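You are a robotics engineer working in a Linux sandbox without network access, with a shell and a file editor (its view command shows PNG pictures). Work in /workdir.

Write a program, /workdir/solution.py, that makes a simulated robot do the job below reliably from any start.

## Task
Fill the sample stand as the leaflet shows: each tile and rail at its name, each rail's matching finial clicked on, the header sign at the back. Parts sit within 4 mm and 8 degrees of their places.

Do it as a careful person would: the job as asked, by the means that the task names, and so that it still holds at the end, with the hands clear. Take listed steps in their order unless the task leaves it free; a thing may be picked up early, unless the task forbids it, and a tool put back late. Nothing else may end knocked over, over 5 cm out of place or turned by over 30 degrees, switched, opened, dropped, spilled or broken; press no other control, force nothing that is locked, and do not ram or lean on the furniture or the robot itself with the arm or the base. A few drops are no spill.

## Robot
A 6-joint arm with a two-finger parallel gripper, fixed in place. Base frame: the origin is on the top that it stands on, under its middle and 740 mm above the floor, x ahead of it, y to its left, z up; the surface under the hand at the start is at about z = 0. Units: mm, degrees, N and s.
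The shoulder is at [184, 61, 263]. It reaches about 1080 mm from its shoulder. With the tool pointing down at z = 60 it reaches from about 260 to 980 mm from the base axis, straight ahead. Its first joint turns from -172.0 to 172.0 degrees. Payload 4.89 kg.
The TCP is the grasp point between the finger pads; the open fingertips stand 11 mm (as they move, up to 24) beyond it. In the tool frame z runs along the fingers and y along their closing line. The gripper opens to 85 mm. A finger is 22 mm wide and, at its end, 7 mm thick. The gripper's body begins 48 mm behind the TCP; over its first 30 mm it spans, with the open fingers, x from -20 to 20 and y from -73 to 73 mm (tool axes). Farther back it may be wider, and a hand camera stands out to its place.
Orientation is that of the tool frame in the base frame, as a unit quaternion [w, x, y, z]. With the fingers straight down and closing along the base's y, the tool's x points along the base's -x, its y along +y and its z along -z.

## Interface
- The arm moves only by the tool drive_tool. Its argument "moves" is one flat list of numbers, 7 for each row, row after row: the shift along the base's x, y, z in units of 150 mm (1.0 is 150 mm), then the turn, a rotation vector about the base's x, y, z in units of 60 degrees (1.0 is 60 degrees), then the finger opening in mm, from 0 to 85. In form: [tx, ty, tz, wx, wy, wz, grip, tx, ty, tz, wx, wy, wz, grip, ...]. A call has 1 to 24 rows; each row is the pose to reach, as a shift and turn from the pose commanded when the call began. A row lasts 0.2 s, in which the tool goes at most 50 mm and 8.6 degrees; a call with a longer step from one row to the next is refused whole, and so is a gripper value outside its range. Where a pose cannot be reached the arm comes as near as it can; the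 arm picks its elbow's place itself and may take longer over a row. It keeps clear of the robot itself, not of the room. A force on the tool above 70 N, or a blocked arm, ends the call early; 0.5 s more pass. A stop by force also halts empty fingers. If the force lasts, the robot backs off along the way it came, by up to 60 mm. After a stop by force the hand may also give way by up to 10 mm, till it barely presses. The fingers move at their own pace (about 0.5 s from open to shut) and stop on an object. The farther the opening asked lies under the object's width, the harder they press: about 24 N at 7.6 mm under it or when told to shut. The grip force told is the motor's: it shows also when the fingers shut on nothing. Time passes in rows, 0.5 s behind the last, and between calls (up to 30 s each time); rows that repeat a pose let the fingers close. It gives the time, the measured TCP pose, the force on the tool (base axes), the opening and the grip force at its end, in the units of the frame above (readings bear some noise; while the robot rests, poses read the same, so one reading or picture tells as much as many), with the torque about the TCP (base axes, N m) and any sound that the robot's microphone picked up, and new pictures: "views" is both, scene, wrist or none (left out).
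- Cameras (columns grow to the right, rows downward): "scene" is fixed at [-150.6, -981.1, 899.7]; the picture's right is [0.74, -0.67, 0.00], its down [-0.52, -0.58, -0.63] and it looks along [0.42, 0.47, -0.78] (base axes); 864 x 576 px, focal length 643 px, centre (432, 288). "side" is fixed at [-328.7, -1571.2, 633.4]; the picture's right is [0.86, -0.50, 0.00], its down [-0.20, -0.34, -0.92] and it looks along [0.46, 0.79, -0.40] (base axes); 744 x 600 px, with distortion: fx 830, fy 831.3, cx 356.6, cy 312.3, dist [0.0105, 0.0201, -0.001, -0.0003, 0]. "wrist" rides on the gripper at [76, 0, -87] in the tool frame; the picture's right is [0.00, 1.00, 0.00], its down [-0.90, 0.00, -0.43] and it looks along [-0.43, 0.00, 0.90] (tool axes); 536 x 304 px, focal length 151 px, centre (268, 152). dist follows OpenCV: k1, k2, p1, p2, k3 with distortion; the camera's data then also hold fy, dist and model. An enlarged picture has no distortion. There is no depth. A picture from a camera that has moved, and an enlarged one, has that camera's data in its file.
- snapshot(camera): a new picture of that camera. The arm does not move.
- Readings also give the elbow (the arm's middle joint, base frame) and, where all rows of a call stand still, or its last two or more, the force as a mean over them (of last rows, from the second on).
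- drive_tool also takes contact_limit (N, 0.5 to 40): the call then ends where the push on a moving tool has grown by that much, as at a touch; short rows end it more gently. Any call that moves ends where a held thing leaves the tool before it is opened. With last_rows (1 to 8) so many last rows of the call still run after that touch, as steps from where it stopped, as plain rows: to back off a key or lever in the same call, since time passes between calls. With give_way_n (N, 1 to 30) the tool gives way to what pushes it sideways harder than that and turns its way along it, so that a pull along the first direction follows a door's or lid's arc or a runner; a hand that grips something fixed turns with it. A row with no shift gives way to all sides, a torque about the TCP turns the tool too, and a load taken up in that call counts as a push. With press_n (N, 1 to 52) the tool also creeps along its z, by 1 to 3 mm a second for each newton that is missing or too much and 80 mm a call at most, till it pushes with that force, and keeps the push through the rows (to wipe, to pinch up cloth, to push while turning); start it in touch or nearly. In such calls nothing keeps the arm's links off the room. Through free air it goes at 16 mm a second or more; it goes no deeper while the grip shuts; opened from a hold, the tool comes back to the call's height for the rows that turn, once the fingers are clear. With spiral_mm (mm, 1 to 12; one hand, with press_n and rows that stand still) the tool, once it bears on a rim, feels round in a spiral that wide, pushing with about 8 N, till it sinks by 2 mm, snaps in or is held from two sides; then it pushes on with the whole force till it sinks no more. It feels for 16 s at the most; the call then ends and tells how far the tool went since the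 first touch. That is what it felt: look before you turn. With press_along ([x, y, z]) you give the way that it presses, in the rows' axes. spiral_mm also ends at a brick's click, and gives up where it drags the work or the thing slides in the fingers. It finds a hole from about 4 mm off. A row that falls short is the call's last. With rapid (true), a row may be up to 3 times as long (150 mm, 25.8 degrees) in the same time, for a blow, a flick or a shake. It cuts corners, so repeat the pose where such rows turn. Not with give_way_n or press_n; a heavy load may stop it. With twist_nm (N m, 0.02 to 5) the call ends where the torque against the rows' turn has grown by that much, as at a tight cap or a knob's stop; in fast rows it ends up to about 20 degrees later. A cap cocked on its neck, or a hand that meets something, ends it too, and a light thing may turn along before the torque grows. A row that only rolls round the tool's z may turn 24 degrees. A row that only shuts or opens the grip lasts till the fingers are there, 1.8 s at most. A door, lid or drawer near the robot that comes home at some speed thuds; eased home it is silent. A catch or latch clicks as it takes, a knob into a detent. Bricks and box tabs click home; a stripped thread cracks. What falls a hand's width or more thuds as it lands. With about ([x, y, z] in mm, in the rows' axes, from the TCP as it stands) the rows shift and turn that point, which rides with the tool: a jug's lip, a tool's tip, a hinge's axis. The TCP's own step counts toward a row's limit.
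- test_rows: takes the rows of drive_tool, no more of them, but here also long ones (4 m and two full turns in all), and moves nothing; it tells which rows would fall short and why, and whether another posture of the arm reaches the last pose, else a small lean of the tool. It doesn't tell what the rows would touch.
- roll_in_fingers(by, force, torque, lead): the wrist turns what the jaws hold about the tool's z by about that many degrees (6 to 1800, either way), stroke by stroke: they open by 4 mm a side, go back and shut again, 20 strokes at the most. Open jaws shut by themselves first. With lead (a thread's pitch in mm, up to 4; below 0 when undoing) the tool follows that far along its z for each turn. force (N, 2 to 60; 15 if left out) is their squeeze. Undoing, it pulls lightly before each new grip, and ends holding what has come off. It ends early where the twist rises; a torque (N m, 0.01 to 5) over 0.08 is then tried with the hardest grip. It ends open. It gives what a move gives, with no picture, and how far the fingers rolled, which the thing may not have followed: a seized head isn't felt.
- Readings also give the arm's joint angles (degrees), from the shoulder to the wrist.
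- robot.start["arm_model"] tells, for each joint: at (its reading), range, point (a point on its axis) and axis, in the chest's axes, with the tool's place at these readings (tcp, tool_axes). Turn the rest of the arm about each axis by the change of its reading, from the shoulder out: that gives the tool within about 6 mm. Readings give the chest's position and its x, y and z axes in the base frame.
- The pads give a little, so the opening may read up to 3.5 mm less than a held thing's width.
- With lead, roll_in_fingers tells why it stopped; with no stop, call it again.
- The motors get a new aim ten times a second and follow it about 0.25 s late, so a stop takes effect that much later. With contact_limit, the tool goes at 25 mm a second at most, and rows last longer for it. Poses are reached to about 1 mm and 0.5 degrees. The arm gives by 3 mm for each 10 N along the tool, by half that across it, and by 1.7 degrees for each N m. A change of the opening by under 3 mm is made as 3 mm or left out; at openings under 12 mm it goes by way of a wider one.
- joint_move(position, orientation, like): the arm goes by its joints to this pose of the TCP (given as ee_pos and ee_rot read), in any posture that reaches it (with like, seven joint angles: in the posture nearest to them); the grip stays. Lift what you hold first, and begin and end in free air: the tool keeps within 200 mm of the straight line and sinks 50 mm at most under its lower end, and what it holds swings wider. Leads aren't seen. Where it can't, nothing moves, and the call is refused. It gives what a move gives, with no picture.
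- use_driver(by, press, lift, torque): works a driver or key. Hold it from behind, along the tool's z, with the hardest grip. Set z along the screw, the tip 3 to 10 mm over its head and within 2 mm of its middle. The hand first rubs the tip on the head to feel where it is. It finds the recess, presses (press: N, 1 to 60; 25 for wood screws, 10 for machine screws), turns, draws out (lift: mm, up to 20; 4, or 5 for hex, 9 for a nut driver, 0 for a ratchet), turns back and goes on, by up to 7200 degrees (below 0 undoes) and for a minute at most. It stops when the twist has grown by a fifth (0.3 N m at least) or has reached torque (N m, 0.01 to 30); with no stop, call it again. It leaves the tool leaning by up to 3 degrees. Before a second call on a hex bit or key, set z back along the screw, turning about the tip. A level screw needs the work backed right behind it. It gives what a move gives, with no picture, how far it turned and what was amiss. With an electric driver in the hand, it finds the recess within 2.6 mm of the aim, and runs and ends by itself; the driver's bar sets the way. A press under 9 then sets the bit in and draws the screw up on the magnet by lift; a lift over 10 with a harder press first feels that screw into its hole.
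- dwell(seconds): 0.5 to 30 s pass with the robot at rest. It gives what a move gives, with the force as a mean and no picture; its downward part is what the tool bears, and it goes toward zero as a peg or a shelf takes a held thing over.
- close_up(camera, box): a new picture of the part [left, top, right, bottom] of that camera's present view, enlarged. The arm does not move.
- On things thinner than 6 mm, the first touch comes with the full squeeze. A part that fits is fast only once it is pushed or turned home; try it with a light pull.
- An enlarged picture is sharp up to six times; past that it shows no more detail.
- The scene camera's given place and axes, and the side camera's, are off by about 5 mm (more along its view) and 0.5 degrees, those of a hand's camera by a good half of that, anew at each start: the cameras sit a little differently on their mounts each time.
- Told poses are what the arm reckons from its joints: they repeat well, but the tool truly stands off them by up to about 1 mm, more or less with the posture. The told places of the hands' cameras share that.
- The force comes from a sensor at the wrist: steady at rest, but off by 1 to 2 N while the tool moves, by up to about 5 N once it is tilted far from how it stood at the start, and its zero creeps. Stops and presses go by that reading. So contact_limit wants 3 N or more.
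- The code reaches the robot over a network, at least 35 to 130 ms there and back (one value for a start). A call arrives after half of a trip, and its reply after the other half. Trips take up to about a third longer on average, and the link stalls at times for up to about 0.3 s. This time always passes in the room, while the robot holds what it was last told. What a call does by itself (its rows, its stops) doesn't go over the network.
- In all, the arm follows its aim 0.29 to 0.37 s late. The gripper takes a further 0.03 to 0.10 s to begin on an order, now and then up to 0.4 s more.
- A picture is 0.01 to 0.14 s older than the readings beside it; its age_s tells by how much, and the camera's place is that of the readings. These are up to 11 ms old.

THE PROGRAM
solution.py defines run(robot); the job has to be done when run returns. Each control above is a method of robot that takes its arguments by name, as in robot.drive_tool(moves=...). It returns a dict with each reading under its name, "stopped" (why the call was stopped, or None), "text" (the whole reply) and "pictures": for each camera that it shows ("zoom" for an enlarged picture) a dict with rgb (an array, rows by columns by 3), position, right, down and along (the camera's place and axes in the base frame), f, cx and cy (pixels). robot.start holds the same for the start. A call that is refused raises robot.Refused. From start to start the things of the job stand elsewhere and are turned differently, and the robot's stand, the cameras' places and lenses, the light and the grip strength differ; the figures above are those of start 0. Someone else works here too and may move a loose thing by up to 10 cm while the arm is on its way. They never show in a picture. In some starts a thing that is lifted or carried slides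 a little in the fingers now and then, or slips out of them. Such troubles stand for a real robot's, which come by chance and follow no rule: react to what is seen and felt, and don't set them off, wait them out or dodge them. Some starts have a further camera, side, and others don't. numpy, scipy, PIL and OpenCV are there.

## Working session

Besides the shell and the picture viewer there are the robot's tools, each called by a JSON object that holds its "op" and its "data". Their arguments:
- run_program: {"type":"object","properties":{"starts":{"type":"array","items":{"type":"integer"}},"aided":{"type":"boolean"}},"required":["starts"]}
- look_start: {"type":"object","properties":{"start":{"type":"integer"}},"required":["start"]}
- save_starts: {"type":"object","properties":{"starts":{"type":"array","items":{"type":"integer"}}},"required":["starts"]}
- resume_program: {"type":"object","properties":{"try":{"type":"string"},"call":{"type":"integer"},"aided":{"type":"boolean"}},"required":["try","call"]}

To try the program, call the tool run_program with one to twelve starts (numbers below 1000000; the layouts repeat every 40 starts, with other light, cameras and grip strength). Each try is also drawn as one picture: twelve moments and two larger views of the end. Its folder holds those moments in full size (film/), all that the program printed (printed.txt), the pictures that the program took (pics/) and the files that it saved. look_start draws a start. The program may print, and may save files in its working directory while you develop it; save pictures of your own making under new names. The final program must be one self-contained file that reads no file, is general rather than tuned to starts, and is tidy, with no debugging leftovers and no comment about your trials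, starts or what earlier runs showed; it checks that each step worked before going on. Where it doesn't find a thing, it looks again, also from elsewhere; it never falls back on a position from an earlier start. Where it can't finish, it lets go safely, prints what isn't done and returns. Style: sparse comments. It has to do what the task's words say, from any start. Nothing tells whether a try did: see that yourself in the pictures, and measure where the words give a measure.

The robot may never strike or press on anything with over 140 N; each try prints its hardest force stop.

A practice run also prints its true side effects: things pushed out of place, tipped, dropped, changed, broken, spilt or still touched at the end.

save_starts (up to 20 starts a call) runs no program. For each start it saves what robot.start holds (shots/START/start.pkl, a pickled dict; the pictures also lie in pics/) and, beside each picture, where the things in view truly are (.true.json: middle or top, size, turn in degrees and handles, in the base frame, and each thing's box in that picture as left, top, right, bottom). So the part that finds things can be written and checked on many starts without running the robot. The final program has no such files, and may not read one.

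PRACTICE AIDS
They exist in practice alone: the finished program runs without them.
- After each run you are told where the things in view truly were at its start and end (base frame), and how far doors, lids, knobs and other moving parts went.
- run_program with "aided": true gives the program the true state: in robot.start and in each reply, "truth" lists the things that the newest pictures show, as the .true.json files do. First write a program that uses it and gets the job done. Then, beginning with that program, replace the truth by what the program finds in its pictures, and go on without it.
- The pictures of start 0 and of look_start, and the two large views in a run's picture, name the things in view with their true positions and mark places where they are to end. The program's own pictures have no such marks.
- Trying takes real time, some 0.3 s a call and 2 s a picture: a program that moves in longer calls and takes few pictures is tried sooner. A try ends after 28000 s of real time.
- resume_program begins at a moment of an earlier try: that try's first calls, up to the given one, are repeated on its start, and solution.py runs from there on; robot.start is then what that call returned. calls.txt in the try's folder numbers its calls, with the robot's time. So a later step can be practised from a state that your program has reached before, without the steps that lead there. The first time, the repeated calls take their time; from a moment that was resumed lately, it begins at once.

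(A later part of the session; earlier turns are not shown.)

```bash
cd /workdir; cat src/b_vision.py
```

```text
# ---------------------------------------------------------------- vision

class View:
    """A picture and the camera that took it. mount holds that camera's calibrated correction."""

    def __init__(self, picture, told, mount, tool, opening):
        self.told, self.mount, self.tool, self.opening = told, mount, tool, opening
        self.f, self.centre = picture['f'], np.array([picture['cx'], picture['cy']]) - .5
        self.rgb = cv2.GaussianBlur(np.asarray(picture['rgb'], np.float32), (0, 0), .7)
        self.size = np.array(self.rgb.shape[1::-1])

    @property
    def pose(self):
        return self.told @ self.mount.pose

    @property
    def eye(self):
        return self.pose[:3, 3]

    def project(self, points):
        local = apply(inv(self.pose), points)
        return self.centre + self.f * local[..., :2] / np.maximum(local[..., 2:], 1e-3)

    def within(self, pixels, margin=3):
        return ((pixels > margin) & (pixels < self.size - 1 - margin)).all(-1)

    def sample(self, pixels, image=None):
        image = self.rgb if image is None else image
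        where = np.clip(pixels, -9, 9999).astype(np.float32).reshape(-1, 2)
        count = len(where)
        where = np.vstack([where, np.zeros((1024 - count % 1024, 2), np.float32)]).reshape(-1, 1024, 2)
        values = cv2.remap(image, where, None, cv2.INTER_LINEAR, borderMode=cv2.BORDER_REPLICATE)
        return values.reshape(-1, 3)[:count].reshape(*pixels.shape[:-1], 3)

    def obstacles(self, things):
        """The things and then the robot's own parts, each as the way into its frame and its solids."""
        found, solids = [(inv(thing.pose), thing.shape.solids) for thing in things], gripper(self.opening)
        if self.mount.name == 'wrist':
            return found + [(inv(self.tool), solids[:-1])]
        return found + [(inv(self.tool), solids), (np.eye(4), links(self.tool))]

    def sees(self, points, others=()):
        seen = self.within(self.project(points), 4)
        for back, solids in self.obstacles(others):
            seen[seen] = ~shaded(apply(back, points[seen]), apply(back, self.eye), solids)
        return seen


class Trace:
    """A thing's expected edges in one view, with the picture's contrast across each of them."""

    def __init__(self, shape, pose, view, others=()):
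        edges = shape.edges(apply(inv(pose), view.eye))
        points, tangents = apply(pose, edges[:, :3]), edges[:, 3:] @ pose[:3, :3].T
        keep = view.sees(points, others) & (norm(np.cross(tangents, unit(points - view.eye))) > .15)
        self.view, self.points, tangents = view, points[keep], tangents[keep]
        self.pixels = view.project(self.points)
        self.along = unit(view.project(self.points + .1 * tangents) - self.pixels)
        self.across = self.along[:, ::-1] * [1, -1]
        moved = [view.project(self.points + .1 * axis) - self.pixels for axis in np.eye(3)]
        self.rate = np.stack([(m * self.across).sum(1) * 10 for m in moved], 1)
        self.scale = norm(self.rate)

    def jacobian(self, axes):
        """Pixels across the edge for each mm and degree that the points move about the frame axes."""
        lever = np.radians(np.cross(self.points - axes[:3, 3], self.rate))
        return np.hstack([self.rate @ axes[:3, :3], lever @ axes[:3, :3]])

    def contrast(self, reach):
        """Offsets in half pixels up to reach, and the strength of an edge (0 to 1) at each."""
        offsets = np.arange(-2 * reach - 1, 2 * reach + 2) / 2
        lines = self.pixels[:, None] + offsets[:, None] * self.across[:, None]
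        colours = sum(self.view.sample(lines + k * self.along[:, None]) for k in (-2, -.7, .7, 2)) / 4
        slope = norm(colours[:, 2:] - colours[:, :-2]) / (colours.mean((1, 2))[:, None] + 30)
        return offsets[1:-1], slope / (slope + .08)

    def nearest(self, width):
        """Each edge's offset to the likeliest contrast peak within about width pixels, and its strength."""
        offsets, strength = self.contrast(int(2 * np.max(width, initial=1)) + 2)
        left, middle, right = strength[:, :-2], strength[:, 1:-1], strength[:, 2:]
        peaks = middle * (middle >= left) * (middle > right)
        best = np.argmax(peaks * np.exp(-.5 * (offsets[1:-1] / width[:, None]) ** 2), 1)
        rows = np.arange(len(best))
        a, b, c = left[rows, best], middle[rows, best], right[rows, best]
        shift = np.clip((a - c) / np.minimum(a - 2 * b + c, -1e-6) / 4, -.25, .25)
        return offsets[1:-1][best] + shift, peaks[rows, best]

    def hits(self):
        tolerance = np.maximum(.7, .3 * self.scale)
        offset, strength = self.nearest(1.5 * tolerance)
        return (abs(offset) < tolerance) & (strength > .25)


def hits(thing, views, others=()):
    """Which of the thing's expected edges the pictures show."""
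    others = [other for other in others if other is not thing]
    traces = [Trace(thing.shape, thing.pose, view, others) for view in views]
    return np.concatenate([trace.hits() for trace in traces if len(trace.points)] + [np.zeros(0, bool)])


def support(thing, views, others=()):
    shown = hits(thing, views, others)
    return shown.sum() / (len(shown) + 4)


def coverage(block, view, others):
    """Like support, but low where little of the block is in view."""
    shown = hits(block, [view], others)
    return shown.sum() / max(len(shown), .4 * len(block.shape.lines))


def transparency(thing, views, others):
    """How much of its holder's edges the views show where the thing ought to hide them."""
    bare, covered = (hits(thing.holder, views, others + extra) for extra in ([], [thing]))
    return (bare.sum() - covered.sum()) / (len(bare) - len(covered) + 6)


def best_jump(traces, jacobians, spread, random):
    """The change of pose, within about twice spread, that lays most edges on contrast."""
    jacobian = np.vstack(jacobians) * spread
    reach = int(min(3 * norm(jacobian).max() + 4, 70))
    strength = np.vstack([trace.contrast(reach)[1] for trace in traces]).astype(np.float32)
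    strength -= cv2.blur(strength, (25, 1))
    rows = np.arange(len(strength))[::1 + len(strength) // 400]
    best, typical = np.zeros(len(spread)), np.median(norm(jacobian))
    slides = np.kron(np.eye(len(spread))[spread > 1e-3], np.linspace(-3, 3, 81)[:, None])
    for size in (1, .5, .25, .12, .06):
        soft = cv2.GaussianBlur(strength, (0, 0), max(.5, .4 * size * typical), sigmaY=.01)
        for steps in (size * random.normal(size=(1200, len(spread))), slides):
            trials = np.vstack([best, best + steps])
            cells = np.clip(np.rint(2 * (trials @ jacobian[rows].T + reach)), 0, 4 * reach).astype(int)
            best = trials[np.argmax(soft[rows, cells].mean(1) - .002 * (trials ** 2).sum(1))]
    return best * spread


def fit(thing, views, spread, others=(), axes=None, mount_spread=None, jumps=1):
    """Move the thing's pose onto the pictures' edges, and return its support.

    spread is the doubt in mm and degrees about axes (default: its own axes at its middle).
    With mount_spread the camera's mount is calibrated along with it.
    """
    others = [other for other in others if other is not thing]
    axes = thing.pose @ frame(thing.shape.middle) if axes is None else axes
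    mount = views[0].mount
    first_pose, first_mount = thing.pose, mount.pose
    spread = np.maximum(np.r_[spread, np.zeros(6) if mount_spread is None else mount_spread], 1e-4)
    change, random = np.zeros(12), np.random.default_rng(0)
    for width in [None] * jumps + [3, 2, 1.4, 1, 1]:
        members = [thing] + [other for other in others if other.holder is thing and width is None]
        traces = [Trace(member.shape, member.pose, view, [other for other in others + [thing] if other is not member])
                  for member in members for view in views]
        traces = [trace for trace in traces if len(trace.points)]
        if sum(len(trace.points) for trace in traces) < 12:
            return 0.
        jacobians = [np.hstack([t.jacobian(axes @ frame(change[:3])), -t.jacobian(t.view.pose)]) for t in traces]
        if width is None:
            change += best_jump(traces, jacobians, spread / (3 if change.any() else 1), random)
        else:
            normal, pull = np.diag(spread ** -2), -change / spread ** 2
            for trace, jacobian in zip(traces, jacobians):
                noise = np.hypot(.35, .12 * trace.scale)
                offset, strength = trace.nearest(2 * width * noise)
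                weight = strength / (2 * noise) ** 2 / (1 + (offset / (width * noise)) ** 2) ** 1.5
                normal += jacobian.T @ (weight[:, None] * jacobian)
                pull += jacobian.T @ (weight * offset)
            change += np.linalg.solve(normal, pull)
        thing.pose = axes @ frame(change[:3], change[3:6]) @ inv(axes) @ first_pose
        if mount_spread is not None:
            mount.pose = first_mount @ frame(change[6:9], change[9:])
    return support(thing, views, others)


def tones(rgb):
    """Brightness and two hues, on a log scale so that a colour cast only shifts them."""
    r, g, b = np.moveaxis(np.log(np.asarray(rgb, np.float32) + 8), -1, 0)
    return np.stack([(r + g + b) / 5, 2 * (r - g), 1.5 * (g - b)], -1)


def likeness(shape, places, view, blur):
    """How well the view's colours correlate with the shape's patches at each place (x, y, yaw)."""
    scale = view.f / norm(view.eye - [*places[:, :2].mean(0), 0])
    image = cv2.GaussianBlur(tones(view.rgb), (0, 0), max(.5, blur * scale))
    wanted = tones(shape.patches[:, 3:])
    wanted -= wanted.mean(0)
    scores = np.zeros(len(places))
    for yaw in np.unique(places[:, 2]):
        rows = np.flatnonzero(places[:, 2] == yaw)
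        points = apply(flat(0, 0, yaw), shape.patches[:, :3]) + places[rows, None] * [1, 1, 0]
        pixels = view.project(points)
        seen = view.within(pixels)[..., None]
        found = view.sample(pixels, image)
        found = (found - (found * seen).sum(1, keepdims=True) / (seen.sum(1, keepdims=True) + 1e-6)) * seen
        energy = (found ** 2).sum((1, 2)) + .02 * len(wanted)
        scores[rows] = (found * wanted).sum((1, 2)) / np.sqrt(energy * (wanted ** 2).sum())
    return scores


def peaks(places, scores, count, apart):
    """The best places that differ by more than apart in some coordinate."""
    found, scores = [], scores.copy()
    while len(found) < count and scores.max(initial=-9) > -9:
        best = np.argmax(scores)
        found.append((places[best], scores[best]))
        offset = places - places[best]
        offset[:, 2] = wrap(offset[:, 2])
        scores[(abs(offset) <= apart).all(1)] = -9
    return found


def spot(shape, views, centre, radius, count, others=()):
    """The likeliest poses of a block within radius of centre, where none of the others stands."""
    def score(places, blur):
        return sum(np.maximum(likeness(shape, places, view, blur), 0) ** 2 for view in views)

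    steps = np.arange(-radius, radius + 1, 16)
    spots = grid(centre[0] + steps, centre[1] + steps, [5])
    spots = spots[norm(spots[:, :2] - centre[:2]) <= radius]
    for other in others:
        spots = spots[gap(apply(inv(other.pose), spots), other.shape.solids) > (15 if shape is LEAFLET else 65)]
    places = np.vstack([spots * [1, 1, 0] + [0, 0, yaw] for yaw in range(0, 360, 10)])
    found = []
    for place, _ in peaks(places, score(places, 6), count + 2, (50, 50, 30)):
        near = place + grid(np.arange(-20, 21, 4), np.arange(-20, 21, 4), np.arange(-10, 11, 2))
        scores = score(near, 3)
        found.append((scores.max(), flat(*near[np.argmax(scores)])))
    return [pose for _, pose in sorted(found, key=first, reverse=True)[:count]]


def roundness(view, centres, radius):
    """How much the view looks like a metal ball at each centre: an outline, calm around it, a glint within."""
    sight = unit(centres - view.eye)
    a = unit(np.cross(sight, view.pose[:3, 1]))
    middle = view.project(centres)
    u, v = (view.project(centres + radius * axis) - middle for axis in (a, np.cross(sight, a)))
    t = np.linspace(0, 2 * np.pi, 20, endpoint=False)[:, None]
    spokes = np.cos(t) * u[:, None] + np.sin(t) * v[:, None]
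    inner, outer, far = (view.sample(middle[:, None] + k * spokes) for k in (.8, 1.15, 1.5))

    def contrast(p, q, half=.12):
        step = norm(p - q) / ((p + q).mean(-1) / 2 + 30)
        return step / (step + half)

    size = int(np.median(norm(u))) | 1
    around = cv2.dilate(cv2.erode(view.rgb, np.ones((size, 1))), np.ones((size, 1)))
    around = np.maximum(around, cv2.dilate(cv2.erode(view.rgb, np.ones((1, size))), np.ones((1, size))))
    glint = cv2.merge([cv2.dilate(contrast(view.rgb, around, .8), np.ones((size, size)))] * 3)
    return (contrast(inner, outer) - contrast(outer, far)).mean(1) + .4 * view.sample(middle, glint)[:, 0]


def ball_guesses(views, centre, half, things):
    """Poses round the centre at which the views show something like a finial; the likeliest first."""
    steps = np.arange(-half, half, 2.5)
    holders = [thing for thing in things if thing.shape in HOLDERS]
    points = relief(centre[:2] + grid(steps, steps), holders, 13) + 3 * UP
    points = points[gaps(points, things) > 8]
    seen = [view.sees(points, things) for view in views]
    scores = sum(roundness(view, points, 13.5) * mask for view, mask in zip(views, seen)) / (sum(seen) + .3)
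    found = []
    for point, score in peaks(points, scores, 12, 16):
        ball = Thing('ball', BALL, frame(point - BALL.middle))
        found.append((score + fit(ball, views, [1.5, 1.5, 3, 0, 0, 0], things), ball.pose))
    return sorted(found, key=first, reverse=True)


def contours(rgb, valid):
    """The strength (0 to 1) of the edges in each of eight directions."""
    image, (y, x), slopes = np.log(np.float32(rgb) + 20), np.mgrid[-4:5, -4:5], []
    for t in np.arange(8) * np.pi / 8:
        across, along = x * np.cos(t) + y * np.sin(t), y * np.cos(t) - x * np.sin(t)
        kernel = across * np.exp(-across ** 2 / 1.3 - along ** 2 / 9)
        slopes.append(norm(cv2.filter2D(image, -1, kernel / (kernel * across).sum())))
    slopes = np.dstack(slopes)
    slopes = np.maximum(slopes - np.roll(slopes, 4, 2) - .008, 0)
    return slopes / (slopes + .03) * cv2.erode(np.uint8(valid), np.ones((5, 5)))[..., None]


class Changes:
    """Half-size maps of what is new in a view, as against the known things and the earlier views of the same spots.

    odds tells where the tone is more like the wanted one than like what was there, edges where there are new edges.
    """

    def __init__(self, view, tone, things, earlier):
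        self.view, size = view, view.size[::-1] // 2
        pixels = 2 * grid(*map(range, size))[:, ::-1]
        rays = unit(np.c_[(pixels - view.centre) / view.f, np.ones(len(pixels))]) @ view.pose[:3, :3].T
        depths = [entry(apply(back, view.eye), rays @ back[:3, :3].T, solids)
                  for back, solids in view.obstacles(things)]
        depths = np.array(depths + [view.eye[2] / np.maximum(-rays[:, 2], .1)])
        plain = np.array([thing.shape in HOLDERS for thing in things] + [False, True])[depths.argmin(0)].reshape(size)
        self.depth = depths.min(0).reshape(size)
        points = view.eye + rays.reshape(*size, 3) * (self.depth[..., None] - 1)
        rgb, levels = cv2.pyrDown(view.rgb)[:size[0], :size[1]], np.rint(points[..., 2] / 4)
        found, novelty = tones(rgb), np.zeros(size)
        for level in np.unique(levels[plain]):
            same = plain & (levels == level)
            novelty[same] = off_colour(found[same], np.median(found[same], 0))
        known = contours(3 * points[..., 2:].repeat(3, 2), plain) / 2
        for thing in things:
            if thing.shape in BERTHS:
                slot = gap(apply(inv(thing.pose), points.reshape(-1, 3)), BERTHS[thing.shape]).reshape(size) < 3
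                known[slot], novelty[slot] = 1, 0
        for old, old_things in earlier:
            seen, before = plain.copy(), old.sample(old.project(points))
            seen[plain] = old.sees(points[plain], old_things)
            novelty[seen] = np.minimum(novelty, off_colour(found, tones(before)))[seen]
            known = np.maximum(known, contours(before, seen))
        odds = (novelty ** 2 + .05 ** 2) / (off_colour(found, tone) ** 2 / 3 + .12 ** 2)
        self.odds = plain * np.clip(np.log(odds), -1, 1)
        self.scale = view.f / 2 / np.median(self.depth)
        known = cv2.dilate(np.float32(known), np.ones((2 * int(1.2 * self.scale + 1) + 1,) * 2))
        edges = contours(rgb, plain)
        self.edges = np.float32(np.maximum(edges - 1.2 * known, .3 * edges))

    def soften(self, blur):
        """Spread the maps over about so many mm."""
        width = blur * self.scale
        edges = cv2.dilate(self.edges, cv2.getStructuringElement(cv2.MORPH_ELLIPSE, (2 * int(width + 1) + 1,) * 2))
        self.soft = cv2.GaussianBlur(np.float32(np.dstack([edges - .2, self.odds])), (0, 0), width / 2)

    def read(self, points, layers):
        """The soft maps' values at points in the camera's frame, 0 where they are hidden; the last holds the odds."""
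        pixels = (self.view.centre + 1 + self.view.f * points[..., :2] / np.maximum(points[..., 2:], 1)) / 2
        column, row = np.moveaxis(np.clip(pixels, 0, self.view.size // 2 - 1).astype(int), -1, 0)
        shown = self.view.within(2 * pixels) & (norm(points) < self.depth[row, column] + 3)
        return self.soft[row, column, layers] * shown


@functools.cache
def outlines(shape):
    """For sights at every tenth degree of bearing and height: edge samples round the shape's middle, and its area."""
    edges, areas = [], []
    for turn in Rotation.from_euler('ZY', grid(range(0, 360, 10), range(0, 181, 10)) + .1, degrees=True).as_matrix():
        found = shape.edges(shape.middle + 250 * turn[:, 2]) - [*shape.middle, 0, 0, 0]
        spacing = np.minimum(norm(found[:, :3] - np.roll(found[:, :3], 1, 0)), 3.5)
        lengths = np.cumsum(spacing * norm(np.cross(found[:, 3:], turn[:, 2])))
        edges.append(found[np.searchsorted(lengths, np.linspace(.01, .99, 40) * lengths[-1])])
        areas.append(cv2.contourArea(cv2.convexHull(np.float32(shape.hull @ turn[:, :2]))))
    return np.float32(edges), np.array(areas) / max(areas)


class Search:
    """Random trials for the pose of a part that lies anyhow."""

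    def __init__(self, part, views, things, earlier):
        self.shape, self.views, self.things = part.shape, views, [thing for thing in things if thing is not part]
        self.maps = [Changes(view, part.tone, self.things, [] if part.shape is FINIAL else earlier) for view in views]
        self.size = min(part.shape.height / 70, 1)

    def score(self, places, turns, blur):
        """How well each trial's outline lies on new edges, and its face on the part's tone."""
        total, (edges, areas) = 0, outlines(self.shape)
        for changes in self.maps:
            changes.soften(blur * self.size)
            back = inv(changes.view.pose)
            middles = np.float32(apply(back, places))[:, None]
            axes = np.float32(back[:3, :3] @ turns).transpose(0, 2, 1)
            x, y, z = (axes * -unit(middles)).sum(2).T
            bearing, height = np.rint(np.degrees([np.arctan2(y, x), np.arccos(z.clip(-1, 1))]) / 10).astype(int)
            sight = bearing % 36 * 19 + height
            points, along = middles + edges[sight, :, :3] @ axes, edges[sight, :, 3:] @ axes
            step = along[..., :2] - points[..., :2] * along[..., 2:] / points[..., 2:]
            layers = np.rint(np.arctan2(step[..., 1], step[..., 0]) * 8 / np.pi + 4).astype(int) % 8
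            total += changes.read(points, layers).mean(1) * (1 + areas[sight])
            if self.shape is not FINIAL:
                face = middles + np.float32(self.shape.core[::2] - self.shape.middle) @ axes
                total += .4 * areas[sight] * changes.read(face, -1).mean(1)
        return total / len(self.maps)

    def merit(self, pose):
        return self.score(apply(pose, [self.shape.middle]), pose[None, :3, :3], 1)[0]

    def first_trials(self, low, high, sockets, random, count):
        """Places and turns: mostly where the views show something new, and also askew in the sockets."""
        points = random.uniform(low, high, (20 * count, 3))
        odds = -points[:, 2] / 80
        for changes in self.maps:
            changes.soften(8 * self.size)
            changes.soft[..., 0] = changes.soft[..., :8].max(2) + changes.soft[..., -1] * (self.shape is not FINIAL)
            odds += 4 / len(self.maps) * changes.read(apply(inv(changes.view.pose), points), 0)
        odds = np.exp(odds - 20 * (gaps(points, self.things) < .4 * self.shape.thickness))
        places = random.choice(points, count, p=odds / odds.sum())
        angles = random.uniform([0, -60, 0], [360, 150, 360], (count, 3)).clip(0, [360, 90, 360])
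        angles[::2, 2] = 0
        turns = Rotation.from_euler('ZXY', angles, degrees=True).as_matrix()
        for index, (pose, tilt) in enumerate(itertools.product(sockets, np.linspace(-45, 45, 91))):
            place = self.shape.middle + random.uniform([-15, 0, 0], [15, 0, 20])
            askew = pose @ (frame(place, (0, tilt, 0)) if isinstance(self.shape, Plate) else frame(self.shape.middle))
            places[index], turns[index] = askew[:3, 3], askew[:3, :3]
        return places, turns

    def guesses(self, low, high, count, sockets=()):
        """The likeliest poses with their middles about within these bounds, each with its merit."""
        random = np.random.default_rng(0)
        places, turns = self.first_trials(low, high, sockets, random, count)
        scores, cell = self.score(places, turns, 7), (high - low)[0] / 5
        for keep, spread in ((600, 12), (300, 9), (200, 7), (120, 5), (60, 4), (40, 3), (24, 2), (15, 1)):
            crowds = collections.defaultdict(itertools.count)
            order = sorted(np.argsort(-scores),
                           key=lambda index: next(crowds[tuple(places[index, :2] // cell)]) >= keep // 5)
            best = np.repeat(order[:keep], count // keep)
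            noise = random.normal(size=(count, 6)) * spread * (random.random((count, 6)) < .5)
            places = places[best] + noise[:, :3] * self.size
            turns = Rotation.from_rotvec(noise[:, 3:] * 2 / self.size, degrees=True).as_matrix() @ turns[best]
            scores = self.score(places, turns, .6 * spread)
            best = scores.reshape(keep, -1).argmax(1) + np.arange(keep) * (count // keep)
            places, turns, scores = places[best], turns[best], scores[best]
        found = []
        for place, turn in zip(places, turns):
            trial = Thing('trial', self.shape, frame(place, turn_of(turn)) @ frame(-self.shape.middle))
            shown = fit(trial, self.views, 3 * [2 * self.size] + 3 * [3 / self.size], self.things, jumps=2)
            found.append((shown / 2 + self.merit(trial.pose), trial.pose))
        return sorted(found, key=first, reverse=True)

    def attitudes(self, middle):
        """Poses of a finial with its ball at the middle and its collar wherever there is room; the likeliest first."""
        found = []
        for bearing, tilt in [(0, 0), *grid(range(0, 360, 15), [25, 45, 65, 83, 100, 117, 133, 160])]:
            pose = frame(middle, (0, 0, bearing)) @ frame(turn=(0, tilt, 0)) @ frame(-FINIAL.middle)
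            if gaps(apply(pose, FINIAL.hull[:8]), self.things).min() > -3:
                found.append(pose)
        return sorted(found, key=self.merit, reverse=True)


def off_colour(found, wanted):
    return norm((found - wanted) * [.5, 1, 1])


def colour(thing, views, others):
    """The tones that the views show inside the thing's outline."""
    points = apply(thing.pose, thing.shape.core)
    others = [other for other in others if other is not thing]
    found = np.vstack([tones(view.sample(view.project(points))) for view in views])
    seen = np.concatenate([view.sees(points, others) for view in views])
    return np.median(found[seen] if seen.sum() > 4 else found, 0)
```

```bash
cd /workdir; cat src/a_geometry.py | sed -n 1,459p
```

```text
"""Fill the sample stand: header sign, tiles, rails, then finials, in the leaflet's order.

Things are found by fitting their edges in the pictures. Poses are 4 x 4 matrices; mm, degrees, N.
"""
import collections
import contextlib
import copy
import functools
import heapq
import itertools
import operator
import re

import cv2
import numpy as np
from scipy.optimize import linear_sum_assignment
from scipy.spatial.transform import Rotation

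UP = np.array([0., 0., 1.])
first = operator.itemgetter(0)


class Trouble(Exception):
    """A step did not work."""


# ---------------------------------------------------------------- poses

def frame(place=(0, 0, 0), turn=(0, 0, 0)):
    pose = np.eye(4)
    pose[:3, :3] = Rotation.from_rotvec(turn, degrees=True).as_matrix()
    pose[:3, 3] = place
    return pose


def flat(x, y, yaw, z=0):
    return frame((x, y, z), (0, 0, yaw))


def hand(place, heading, lean=0):
    """Tool pose: fingers down, camera behind them as seen along heading, tips leaned forward."""
    return frame(place, (0, 0, heading)) @ frame(turn=(0, 180 - lean, 0))


def inv(pose):
    return np.linalg.inv(pose)


def apply(pose, points):
    return np.asarray(points, float) @ pose[:3, :3].T + pose[:3, 3]


def raised(pose, height):
    return frame((0, 0, height)) @ pose


def at_least(pose, height):
    return raised(pose, max(0, height - pose[2, 3]))


def backed(pose, distance):
    return pose @ frame((0, 0, -distance))


def turn_of(pose):
    return Rotation.from_matrix(pose[:3, :3]).as_rotvec(degrees=True)


def yaw_of(pose):
    return np.degrees(np.arctan2(pose[1, 0], pose[0, 0]))


def wrap(angle):
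    return (angle + 180) % 360 - 180


def norm(v):
    return np.linalg.norm(v, axis=-1)


def unit(v):
    return v / np.maximum(norm(v), 1e-9)[..., None]


def angle(a, b):
    return np.degrees(np.arccos(np.clip(unit(a) @ unit(b), -1, 1)))


def swing(a, b):
    """The least turn that takes direction a to direction b."""
    return unit(np.cross(a, b)) * angle(a, b)


def blend(a, b, share):
    pose = frame(turn=share * turn_of(b @ inv(a))) @ a
    pose[:3, 3] = a[:3, 3] + share * (b - a)[:3, 3]
    return pose


def subdivide(path, step, turn):
    """The path after its first pose, in pieces of at most step mm and turn degrees."""
    poses = []
    for a, b in zip(path, path[1:]):
        count = int(max(norm((b - a)[:3, 3]) / step, norm(turn_of(b @ inv(a))) / turn)) + 1
        poses += [blend(a, b, (i + 1) / count) for i in range(count)]
    return poses


def grid(*axes):
    return np.stack(np.meshgrid(*axes, indexing='ij'), -1).reshape(-1, len(axes)).astype(float)


# ---------------------------------------------------------------- shapes

def line(a, b, step=5.):
    """Edge samples: rows of point and tangent."""
    a, b = np.array(a, float), np.array(b, float)
    count = max(3, int(norm(b - a) / step))
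    share = (np.arange(count)[:, None] + 1) / (count + 1)
    return np.hstack([a + share * (b - a), np.tile(unit(b - a), (count, 1))])


def rectangle(x0, x1, y0, y1, z, step=5.):
    corners = [(x0, y0, z), (x1, y0, z), (x1, y1, z), (x0, y1, z)]
    return np.vstack([line(corners[i - 1], corners[i], step) for i in range(4)])


def circle(centre, radius, count=24, axis=UP):
    a = unit(np.cross(axis, [1, 0, 0] if abs(axis[0]) < .8 else [0, 1, 0]))
    b = np.cross(axis, a)
    t = np.linspace(0, 2 * np.pi, count, endpoint=False)[:, None]
    return np.hstack([centre + radius * (np.cos(t) * a + np.sin(t) * b), np.cos(t) * b - np.sin(t) * a])


def box(x0, x1, y0, y1, z0, z1, rounding=0):
    """A solid: middle, half sizes, and a radius that is added all round."""
    return [(x0 + x1) / 2, (y0 + y1) / 2, (z0 + z1) / 2,
            abs(x1 - x0) / 2, abs(y1 - y0) / 2, abs(z1 - z0) / 2, rounding]


def entry(starts, rays, solids):
    """How many times its length each ray goes before it meets the solids; infinite where it misses them."""
    half = solids[:, 3:6] + .85 * solids[:, 6:] - .3
    rays = np.where(abs(rays) < 1e-6, 1e-6, rays)[:, None]
    offset = solids[:, :3] - starts[..., None, :]
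    a, b = (offset - half) / rays, (offset + half) / rays
    enter, leave = np.minimum(a, b).max(2), np.maximum(a, b).min(2)
    return np.where(leave > np.maximum(enter, 0), enter, np.inf).min(1)


def shaded(points, eye, solids):
    """Which points the solids hide from the eye."""
    return entry(points, eye - points, solids) < 1


def gap(points, solids):
    """Each point's distance from the solids; below 0 inside."""
    out = abs(points[:, None] - solids[:, :3]) - solids[:, 3:6]
    return (norm(np.maximum(out, 0)) + np.minimum(out.max(2), 0) - solids[:, 6]).min(1)


def bounds(solids):
    half = solids[:, 3:6] + solids[:, 6:]
    return (solids[:, :3] - half).min(0), (solids[:, :3] + half).max(0)


def patch(colour, xs, ys, z):
    points = grid(xs, ys, [z])
    return np.hstack([points, np.tile(colour, (len(points), 1))])


WOOD, PAPER, TABLE = (200, 150, 80), (205, 200, 190), (140, 140, 135)
FOAM, FELT, SHADE, SLATE = (82, 80, 88), (55, 80, 60), (120, 115, 105), (30, 36, 45)


def table_round(x, y):
    xs, ys = np.linspace(-x, x, 8), np.linspace(-y, y, 6)
    return [patch(TABLE, xs, [-y - 16, y + 16], 0), patch(TABLE, [-x - 14, x + 14], ys, 0)]


class Block:
    """Boxes with fixed edges, and coloured patches to spot them by."""

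    def __init__(self, solids, lines=(), patches=()):
        self.solids = np.array(solids, float)
        self.lines = np.vstack(lines) if lines else np.zeros((0, 6))
        self.patches = np.vstack(patches) if patches else None
        self.middle, self.hull = np.zeros(3), self.lines[:, :3]

    def edges(self, eye):
        return self.lines[~shaded(self.lines[:, :3], eye, self.solids)]


class Plate:
    """A tile or the sign: x across, y through, z up from the middle of its foot; the top corners are round."""

    def __init__(self, width, thickness, height, corner, bevel):
        self.width, self.thickness, self.height, self.bevel = width, thickness, height, bevel
        self.middle = np.array([0, 0, height / 2])
        self.solids = np.array([box(-width / 2, width / 2, -thickness / 2, thickness / 2, 0, height)])
        self.core = grid(np.linspace(-.4, .4, 6) * width, [0], np.linspace(.1, .9, 7) * height)
        self.hull = self.middle + grid(np.linspace(-.5, .5, width // 14 + 2) * width, [-thickness / 2, thickness / 2],
                                       np.linspace(-.5, .5, 6) * height)
        self.corners = [(self.middle + [x * (width / 2 - r), 0, z * (height / 2 - r)], r)
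                        for x, z, r in ((1, 1, corner), (-1, 1, corner), (-1, -1, bevel), (1, -1, bevel))]
        rim = []
        for i, (centre, r) in enumerate(self.corners):
            for t in np.radians(90 * i + np.array([15, 45, 75, 90])):
                out = np.array([np.cos(t), 0, np.sin(t)])
                rim.append([*centre + (r - bevel) * out, *out])
            following, next_r = self.corners[(i + 1) % 4]
            rim += [[*p[:3], *out] for p in line(rim[-1][:3], following + (next_r - bevel) * out, 3.5)]
        self.rim, self.out = np.hsplit(np.array(rim), 2)

    def edges(self, eye):
        """The outline: where the line of sight grazes the rounded borders of the two faces."""
        found = []
        across = np.array([0., 1., 0.])
        reach = (self.thickness / 2 - self.bevel) * across
        for side in (-1, 1):
            spine = self.rim + side * reach
            sight = eye - spine
            wall, face = (sight * self.out).sum(1), side * sight[:, 1]
            grazed = (wall > self.bevel) != (face > self.bevel)
            bulge = unit(abs(face)[:, None] * self.out + side * abs(wall)[:, None] * across)
            found.append(np.hstack([spine + self.bevel * bulge, np.cross(self.out, across)])[grazed])
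        for (centre, r), sign in itertools.product(self.corners, (-1, 1)):
            sight = (eye - centre)[[0, 2]]
            t = np.arctan2(sight[1], sight[0]) + sign * np.arccos(min(1, r / norm(sight)))
            out = np.array([np.cos(t), 0, np.sin(t)])
            if (out * (centre - self.middle) >= 0).all():
                found.append(line(centre + r * out - reach, centre + r * out + reach, .7))
        return np.vstack(found)


class Turned:
    """A rail or finial: drums (radius, from z, to z) and perhaps a ball (radius, z) on one axis."""

    def __init__(self, drums, ball, solids):
        self.drums, self.ball, self.solids = drums, ball, np.array(solids, float)
        self.width = self.thickness = 2 * (ball or drums[0])[0]
        self.height = 2 * ball[1] if ball else drums[0][2]
        self.middle = np.array([0, 0, self.height / 2])
        rings = [(r, z) for r, z0, z1 in drums for z in np.linspace(z0, z1, int(z1 - z0) // 16 + 2)]
        if ball:
            rings += [(ball[0] * np.cos(t), ball[1] + ball[0] * np.sin(t)) for t in np.linspace(-1.5, 1.5, 7)]
        self.hull = np.vstack([circle((0, 0, z), r, 8)[:, :3] for r, z in rings])
        self.core = self.middle + (grid(*[np.linspace(-6, 6, 4)] * 3) if ball else
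                                   grid([-4, 4], [-4, 4], np.linspace(-35, 35, 10)))

    def inside(self, points):
        radius, z = norm(points[..., :2]), points[..., 2]
        within = norm(points - self.middle) < self.ball[0] - .15 if self.ball else np.zeros(z.shape, bool)
        for r, z0, z1 in self.drums:
            within |= (radius < r - .15) & (z > z0 + .15) & (z < z1 - .15)
        return within

    def edges(self, eye):
        found = []
        for r, z0, z1 in self.drums:
            found += [circle((0, 0, z), r, int(8 + 2 * r)) for z in (z0, z1)]
            if norm(eye[:2]) > r:
                for sign in (-1, 1):
                    t = np.arctan2(eye[1], eye[0]) + sign * np.arccos(r / norm(eye[:2]))
                    x, y = r * np.cos(t), r * np.sin(t)
                    found.append(line((x, y, z0), (x, y, z1), 3))
        if self.ball:
            r, sight = self.ball[0], eye - self.middle
            sine = r / norm(sight)
            found.append(circle(self.middle + unit(sight) * r * sine, r * np.sqrt(1 - sine ** 2), 48, unit(sight)))
        found = np.vstack(found)
        steps = np.array([0, 1, 2, 3.5, 5, 7, 10, 13, 17, 21, 26])[:, None, None]
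        return found[~self.inside(found[:, :3] + steps * unit(eye - found[:, :3])).any(0)]


TILE = Plate(54, 8, 72, 8, 1.1)
SIGN = Plate(180, 5, 75, 8, .8)
RAIL = Turned([(10, 0, 80), (4, 80, 89.3)], None,
              [box(0, 0, 0, 0, 10, 70, 10), box(-8, 8, -8, 8, 0, 80), box(0, 0, 0, 0, 80, 86, 4)])
BALL = Turned([], (13.5, 18.5), [box(0, 0, 0, 0, 18.5, 18.5, 13.5)])
FINIAL = Turned([(12, .2, 3.9), (8, 3.9, 7.7)], (13.5, 18.5),
                [box(0, 0, 0, 0, 18.5, 18.5, 13.5), box(-9, 9, -9, 9, 2, 2, 2)])

# Sockets: where a part's foot rests, in its holder's frame (x along, y to the back), and their depth.
SIGN_SEAT = (-55, 60, 74)
TILE_SEATS = [(x, y, z) for y, z in ((4, 34), (-51, 10)) for x in (15, -55, -125)]
RAIL_SEATS = [(115, y, 10) for y in (54, 0, -54)]
SIGN_BERTH = (0, 100, 11)
TILE_BERTHS = [(x, y, 11) for x in (-48, 48) for y in (-75, -15, 45)]
RAIL_BERTHS = [(x, 50, 11) for x in (-55, 0, 55)]
FINIAL_SEAT = (0, 0, 80)
DEPTH = {SIGN: 16, TILE: 16, RAIL: 24, FINIAL: 10}
SPINS = {SIGN: [0, 180], TILE: [0, 180], RAIL: range(0, 360, 15), FINIAL: range(0, 360, 15)}

# In the order of the leaflet's steps, which is also that of the seats.
ENAMELS = {'yellow': (200, 150, 25), 'black': (28, 28, 30), 'green': (45, 95, 60),
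           'cream': (205, 190, 150), 'red': (150, 35, 35), 'blue': (50, 75, 125)}
METALS = {'nickel': (130, 128, 122), 'copper': (150, 75, 45), 'brass': (150, 115, 35)}

STAND = Block(
    [box(-165, 55, -85, -30, 0, 26), box(-165, 55, -30, 25, 0, 50),
     box(-165, 55, 25, 85, 0, 90), box(55, 165, -85, 85, 0, 34)],
    [line((-165, -85, 26), (55, -85, 26), 8), line((-165, -85, 26), (-165, -30, 26)),
     line((-165, -30, 50), (55, -30, 50), 8), line((-165, -30, 50), (-165, 25, 50)),
     line((55, -30, 50), (55, 25, 50)), rectangle(-165, 55, 25, 85, 90, 8),
     line((55, -85, 34), (165, -85, 34)), line((165, -85, 34), (165, 85, 34)),
     line((55, 85, 34), (165, 85, 34)), rectangle(-145.6, 35.6, 56.9, 63.1, 90)]
    + [rectangle(x - 27.6, x + 27.6, y - 4.6, y + 4.6, z + 16) for x, y, z in TILE_SEATS]
    + [circle((x, y, 34), 10.4) for x, y, _ in RAIL_SEATS],
    [patch(WOOD, np.linspace(-155, 45, 7), [36, 76], 90), patch(WOOD, [136, 156], np.linspace(-75, 75, 6), 34),
     patch(WOOD, [75, 100], [-76, -27, 27], 34), patch(PAPER, np.linspace(-150, 40, 8), [-72], 26),
     patch(PAPER, np.linspace(-150, 40, 8), [-17], 50), patch(WOOD, np.linspace(-150, 40, 5), [-38], 26)]
    + table_round(165, 85))

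TILE_BOARD = Block(
    [box(-110, 110, -130, 130, 0, 9), box(-100, 100, -100, 120, 0, 27)],
    [rectangle(-110, 110, -130, 130, 8.8, 8), rectangle(-100, 100, -100, 120, 27, 8)],
    [patch(FOAM, [-92, 0, 92], np.linspace(-90, 110, 7), 27), patch(FOAM, [-48, 48], [-92, -45, 15, 75], 27),
     patch(FELT, np.linspace(-95, 95, 12), [-116], 9)] + table_round(110, 130))

RAIL_BOARD = Block(
    [box(-95, 95, -95, 95, 0, 9), box(-85, 85, 20, 80, 0, 29)],
    [rectangle(-95, 95, -95, 95, 8.8, 7), rectangle(-85, 85, 20, 80, 29)]
    + [circle((x, y, 29), 11, 16) for x, y, _ in RAIL_BERTHS],
    [patch(FELT, np.linspace(-80, 80, 6), [-80, -50, -20, 5], 9),
     patch(FOAM, [-77, -28, 28, 77], [29, 50, 71], 29)] + table_round(95, 95))

HOLDERS = STAND, TILE_BOARD, RAIL_BOARD
BERTHS = {TILE_BOARD: np.array([box(x - 28, x + 28, y - 5, y + 5, z, 27) for x, y, z in TILE_BERTHS]
                               + [box(-91, 91, 97, 103, 11, 27)]),
          RAIL_BOARD: np.array([box(x, x, y, y, z, 29, 11) for x, y, z in RAIL_BERTHS])}

# The leaflet's frame lies under the middle of its lower edge; the sheet leans back.
SHEET = frame((0, 0, 5.5), (60, 0, 0))
SHEET_CORNERS = apply(SHEET, [(-210, 0, 0), (210, 0, 0), (210, 300, 0), (-210, 300, 0)])
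LEAFLET = Block(
    [box(-210, 210, .57 * z + 7, 193, 0, z + 15) for z in range(0, 265, 15)],
    [line(SHEET_CORNERS[i - 1], SHEET_CORNERS[i], 10) for i in range(4)],
    [np.hstack([apply(SHEET, p[:, :3]), p[:, 3:]]) for p in (
        patch(PAPER, np.linspace(-195, 195, 9), [15, 140, 288], 0), patch(PAPER, [-198, 198], [50, 100, 190, 240], 0),
        patch(SHADE, np.linspace(-195, 195, 9), [-18, 318], 0), patch(SHADE, [-228, 228], np.linspace(20, 280, 7), 0))])

WALL = Block([box(-2000, 2000, 350, 2000, 0, 900)])  # behind the stand, and square to the robot

SHOULDER = np.array([60., 0., 263.])
ROBOT = Block([box(-110, 160, -205, 140, 62, 102), box(60, 60, 0, 0, 160, 280, 70),
               box(-85, -85, -160, -160, 100, 900, 40), box(-70, 100, -110, 80, 0, 62)])


def fingertip(opening):
    """How far the fingertips stand beyond the TCP."""
    return np.sqrt(57.5 ** 2 - (opening / 2 - 5.5) ** 2) - 33.3


def gripper(opening):
    """The hand's solids in the tool frame; the camera comes last."""
    h, tip = opening / 2, fingertip(opening)
    solids = []
    for s in (-1, 1):
        solids += [box(-11, 11, s * h, s * (h + 7.5), tip - 38, tip),
                   box(-8, 8, s * (h + 7), s * (h + 14), tip - 38, tip - 6),
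                   box(-17, 17, s * (h + 1), s * (h + 22), tip - 50, tip - 37),
                   box(-17, 17, s * (h + 1), s * (h + 33), tip - 60, tip - 44),
                   box(-18, 18, s * (.6 * h + 1), s * (.6 * h + 47), tip - 73, tip - 58),
                   box(-20, 20, s * 4, s * (63 + .25 * h), -98, tip - 71)]
    return np.array(solids + [box(-20, 20, -30, 30, -80, -50), box(-40, 40, -42, 42, -200, -72),
                              box(-52, 52, -52, 52, -300, -200), box(-62, -30, -20, 20, -122, -74),
                              box(40, 96, -16, 16, -125, -82)])


def wrist_of(tool):
    """The middles of the wrist's three joints, from the tool inward."""
    last = tool[:3, 3] - 242 * tool[:3, 2]
    x, y, _ = last - SHOULDER
    turn = np.arctan2(y, x) - np.arcsin(134 / max(np.hypot(x, y), 134))
    side = np.array([-np.sin(turn), np.cos(turn), 0])
    middle = last - 100 * unit(np.cross(tool[:3, 2], side))
    return np.array([last, middle, middle - 134 * side])


def links(tool):
    """The arm's solids, as a chain of balls from the shoulder to the hand."""
    last, middle, inner = wrist_of(tool)
    side, span = unit(middle - inner), norm(inner - SHOULDER)
    bend = np.degrees(np.arccos(min((425 ** 2 - 392 ** 2 + span ** 2) / (850 * span), 1)))
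    elbow = SHOULDER + apply(frame(turn=-bend * side), 425 * unit(inner - SHOULDER))
    chain = np.c_[[SHOULDER + 138 * side, elbow + 138 * side, elbow, inner, middle, last], [52, 52, 50, 35, 38, 38]]
    return np.insert(np.vstack([np.linspace(a, b, 12) for a, b in zip(chain, chain[1:])]), [3] * 3, 0, 1)


def skin(solids):
    """Points on the solids' faces, closest together on the small ones."""
    points = []
    for solid in solids:
        half = solid[3:6] + solid[6]
        step = np.clip(np.sort(half)[1] / 2, 4, 12)
        lattice = grid(*[np.linspace(-1, 1, int(np.ceil(2 * h / step)) + 1) for h in half])
        points.append(solid[:3] + half * lattice[abs(lattice).max(1) == 1])
    return np.vstack(points)


@functools.cache
def hand_skin(opening):
    return skin(gripper(opening))


class Thing:
    """Something with a pose; it rides along with its holder, if it has one."""

    def __init__(self, name, shape, local=None, holder=None):
        self.name, self.shape, self.local, self.holder = name, shape, local, holder
        self.tone = self.seat = self.berth = self.last_seen = None
        self.missed, self.fumbles = [], 0  # where it was tried for in vain; failed grasps in a row
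        self.trail = []  # where it was dragged from and to

    @property
    def pose(self):
        return self.holder.pose @ self.local if self.holder else self.local

    @pose.setter
    def pose(self, pose):
        self.local = inv(self.holder.pose) @ pose if self.holder else pose

    @property
    def middle(self):
        return apply(self.pose, self.shape.middle)

    @property
    def corners(self):
        return apply(self.pose, grid(*zip(self.shape.hull.min(0), self.shape.hull.max(0))))

    @property
    def hull(self):
        return apply(self.pose, self.shape.hull)

    def attach(self, holder):
        pose, self.holder = self.pose, holder
        self.pose = pose


def gaps(points, things, most=25.):
    """Each point's distance from the things and the table, counted up to most."""
    least = np.minimum(points[:, 2], most)
    for thing in things:
        low, high = bounds(thing.shape.solids)
        local = apply(inv(thing.pose), points)
        near = ((local > low - most) & (local < high + most)).all(1)
        least[near] = np.minimum(least[near], gap(local[near], thing.shape.solids))
    return least


def relief(spots, things, radius):
    """The lowest places over the spots at which a ball of about this radius has room."""
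    points = np.c_[spots[:, :2], np.full(len(spots), float(radius))]
    crowded = np.ones(len(points), bool)
    for _ in range(55):
        crowded[crowded] = gaps(points[crowded], things, radius) < radius - 1.5
        points[crowded, 2] += 3
    return points
```

```bash
cd /workdir; cat src/c_arm.py; cat dev/sub.py; cat dev/build.sh
```

```text
# ---------------------------------------------------------------- arm

def camera_pose(picture):
    pose = frame(picture['position'])
    axes = np.array([picture['right'], picture['down'], picture['along']]).T
    pose[:3, :3] = Rotation.from_matrix(axes).as_matrix()
    return pose


def lean_of(tool):
    return swing(-UP, tool[:3, 2])


def roll_of(tool):
    """What the last joint reads at this pose."""
    last, middle, _ = wrist_of(tool)
    x, y, _ = (last - middle) @ tool[:3, :3]
    return np.degrees(np.arctan2(y, -x))


def leeway(tool):
    """How far the wrist stays within the arm's reach, and the forearm off the robot's post."""
    wrist = wrist_of(tool)[2] - SHOULDER
    return min(norm(wrist[:2]) - 120, 814 - norm(wrist), 4 * (np.degrees(np.arctan2(wrist[1], wrist[0])) + 113))


def strain(tool):
    """A cost for poses that lean, wind the wrist far or lie at the borders of the reach; infinite beyond them."""
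    lean, roll, spare = norm(lean_of(tool)), abs(roll_of(tool)), min(leeway(tool), leeway(backed(tool, 40)) + 5)
    return np.inf if lean > 62 or roll > 165 or spare < 5 else lean + roll / 15 + .6 * max(0, 45 - spare)


def route(start, goal, bow=0):
    """Poses from start to goal that lead round the robot and keep within the wrist's range; bow mm aside midway."""
    ends = np.array([[*pose[:3, 3], *lean_of(pose), roll_of(pose)] for pose in (start, goal)])
    nearest = min(330, *norm(ends[:, :2] - SHOULDER[:2]))
    path, steps = [], np.linspace(*ends, 9)
    steps[:, :3] += bow * np.sin(np.linspace(0, np.pi, 9))[:, None] * unit(np.cross(UP, ends[1, :3] - ends[0, :3]))
    for x, y, z, *lean, roll in steps:
        out = [x, y] - SHOULDER[:2]
        pose = frame((*SHOULDER[:2] + unit(out) * max(norm(out), nearest), z), lean) @ hand((0, 0, 0), 0)
        path.append(pose @ flat(0, 0, roll - roll_of(pose)))
    return path


class Arm:
    """The robot's controls. pose is the measured tool pose and aim the commanded one, which rows count from."""

    def __init__(self, robot):
        self.robot, self.load, self.snaps, self.beyond = robot, None, 0, []
        self.read(robot.start)
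        self.aim, self.moves, self.grip = self.pose.copy(), 1, min(self.opening, 85.)
        self.cameras = {name: robot.start['pictures'][name] for name in ('wrist', 'scene')}
        self.mounts = {name: Thing(name, None, np.eye(4)) for name in self.cameras}
        self.lens = inv(self.pose) @ camera_pose(self.cameras['wrist'])
        self.first_views = {name: self.view(picture, name) for name, picture in self.cameras.items()}

    def read(self, reply):
        self.pose = frame(reply['ee_pos'], Rotation.from_quat(np.roll(reply['ee_rot'], -1)).as_rotvec(degrees=True))
        self.clock, self.opening, self.stopped = reply['clock'], reply['opening'], reply.get('stopped')
        self.force = np.array(reply.get('mean force', reply['force']), float)
        self.snaps += any(word in str(reply.get('heard')) for word in ('snap', 'click'))

    def rows(self, poses):
        rows, last = [], np.zeros(3)
        for pose in poses:
            turn = turn_of(pose @ inv(self.aim))
            last = min(turn, turn - 360 * unit(turn), key=lambda option: norm(option - last))
            rows += [*(pose - self.aim)[:3, 3] / 150, *last / 60, self.grip]
        return [float(value) for value in rows]

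    def shortfalls(self, path):
        """Which of the path's poses the arm would fall short of."""
        try:
            text = str(self.robot.test_rows(moves=self.rows(path))['text'])
        except self.robot.Refused:
            return list(range(len(path)))
        rows = re.search(r'would fall short: row ([\d, ]+)', text)
        return [int(row) - 1 for row in re.findall(r'\d+', rows[1])] if rows else []

    def reaches(self, *poses):
        """Whether the arm can take up these poses. Wrist places that it could not reach are not asked again."""
        wrist = wrist_of(poses[-1])[0]
        if any(norm(wrist - place) < 15 for place in self.beyond):
            return False
        path = route(*(at_least(pose, 200) for pose in (self.aim, poses[0])))
        if max(self.shortfalls(path + list(poses)), default=0) < len(path):
            return True
        self.beyond.append(wrist)
        return False

    def drive(self, poses, **options):
        reply = self.robot.drive_tool(moves=self.rows(poses), **options)
        self.read(reply)
        self.aim, self.beyond, short = poses[-1], [], 'out of reach' in reply['text']
        if short and not self.stopped and norm((self.pose - self.aim)[:3, 3]) > 5:
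            self.stopped = 'out of reach'
        if self.stopped or short or 'press_n' in options:
            self.aim, self.moves = self.pose.copy(), 0
        if self.load and (self.opening < 1.5 or 'left the tool' in str(self.stopped)):
            self.let_go(None)
            raise Trouble('it slipped out of the fingers')
        return not self.stopped

    def move(self, path, step=35., touch=None):
        """Follow the path, with touch only as far as a push of so many N. False if the arm stopped on the way."""
        poses = subdivide([self.aim] + path, step if touch is None else min(step, 4.5), 6.5 if touch is None else 2)
        poses += poses[-1:]
        options = {} if touch is None else {'contact_limit': touch}
        if not all(self.drive(piece, **options) for piece in np.array_split(np.array(poses), -(-len(poses) // 24))):
            return False
        if norm(self.force) < 4:
            self.moves = min(self.moves + 1, 6)
            self.aim = blend(self.aim, self.pose, 1 / self.moves)
        return True

    def feel(self, down):
        """From a touch on a rim, feel round for the opening and sink into it."""
        self.drive([self.aim] * 2, press_n=8, spiral_mm=3, press_along=[float(value) for value in down])

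    def set_grip(self, opening):
        self.grip = float(np.clip(opening, 0, 85))
        self.drive([self.aim] * 2)

    def let_go(self, holder):
        self.load.attach(holder)
        self.load.last_seen, self.load = self.load.middle, None

    def view(self, picture, camera):
        told = camera_pose(picture)
        if camera == 'wrist':
            told[:3, 3] = self.pose[:3, 3] + told[:3, :3] @ self.lens[:3, :3].T @ self.lens[:3, 3]
            self.pose[:3, :3] = told[:3, :3] @ self.lens[:3, :3].T
        return View(picture, told, self.mounts[camera], self.pose.copy(), self.opening)

    def look(self, points, camera='wrist', margin=8):
        """A new picture, enlarged as far as it still shows the points and margin mm around them."""
        whole = self.cameras[camera]
        told = self.pose @ self.lens if camera == 'wrist' else camera_pose(whole)
        local = apply(inv(told @ self.mounts[camera].pose), np.reshape(points, (-1, 3)))
        depth = np.maximum(local[:, 2:], 20)
        size, centre = np.array(whole['rgb'].shape[1::-1]), np.array([whole['cx'], whole['cy']])
        low = np.clip((centre + whole['f'] * (local[:, :2] - margin) / depth).min(0), 0, size)
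        high = np.clip((centre + whole['f'] * (local[:, :2] + margin) / depth).max(0), 0, size)
        half = size / 2 * np.clip(((high - low) / size).max(), 1 / 6, .99)
        middle = np.clip((low + high) / 2, half, size - half)
        reply = self.robot.close_up(camera=camera, box=[float(v) for v in (*middle - half, *middle + half)])
        return self.view(reply['pictures']['zoom'], camera)
def sub(f,old,new):
    s=open(f).read(); assert s.count(old)==1,(f,s.count(old),old[:60]); open(f,'w').write(s.replace(old,new))
def between(f,a,b):
    s=open(f).read(); i=s.index(a); return s[i:s.index(b,i)]
A,B,C,D,J=['/workdir/src/'+n for n in ('a_geometry.py','b_vision.py','c_arm.py','d_bench.py','e_job.py')]
#!/bin/bash
cd /workdir; cat src/*.py > solution.py; [ "$1" = final ] || sed "s/^#SETTINGS/$1/" dev/hooks.py >> solution.py; python3 -c "import solution" && wc -l solution.py
```

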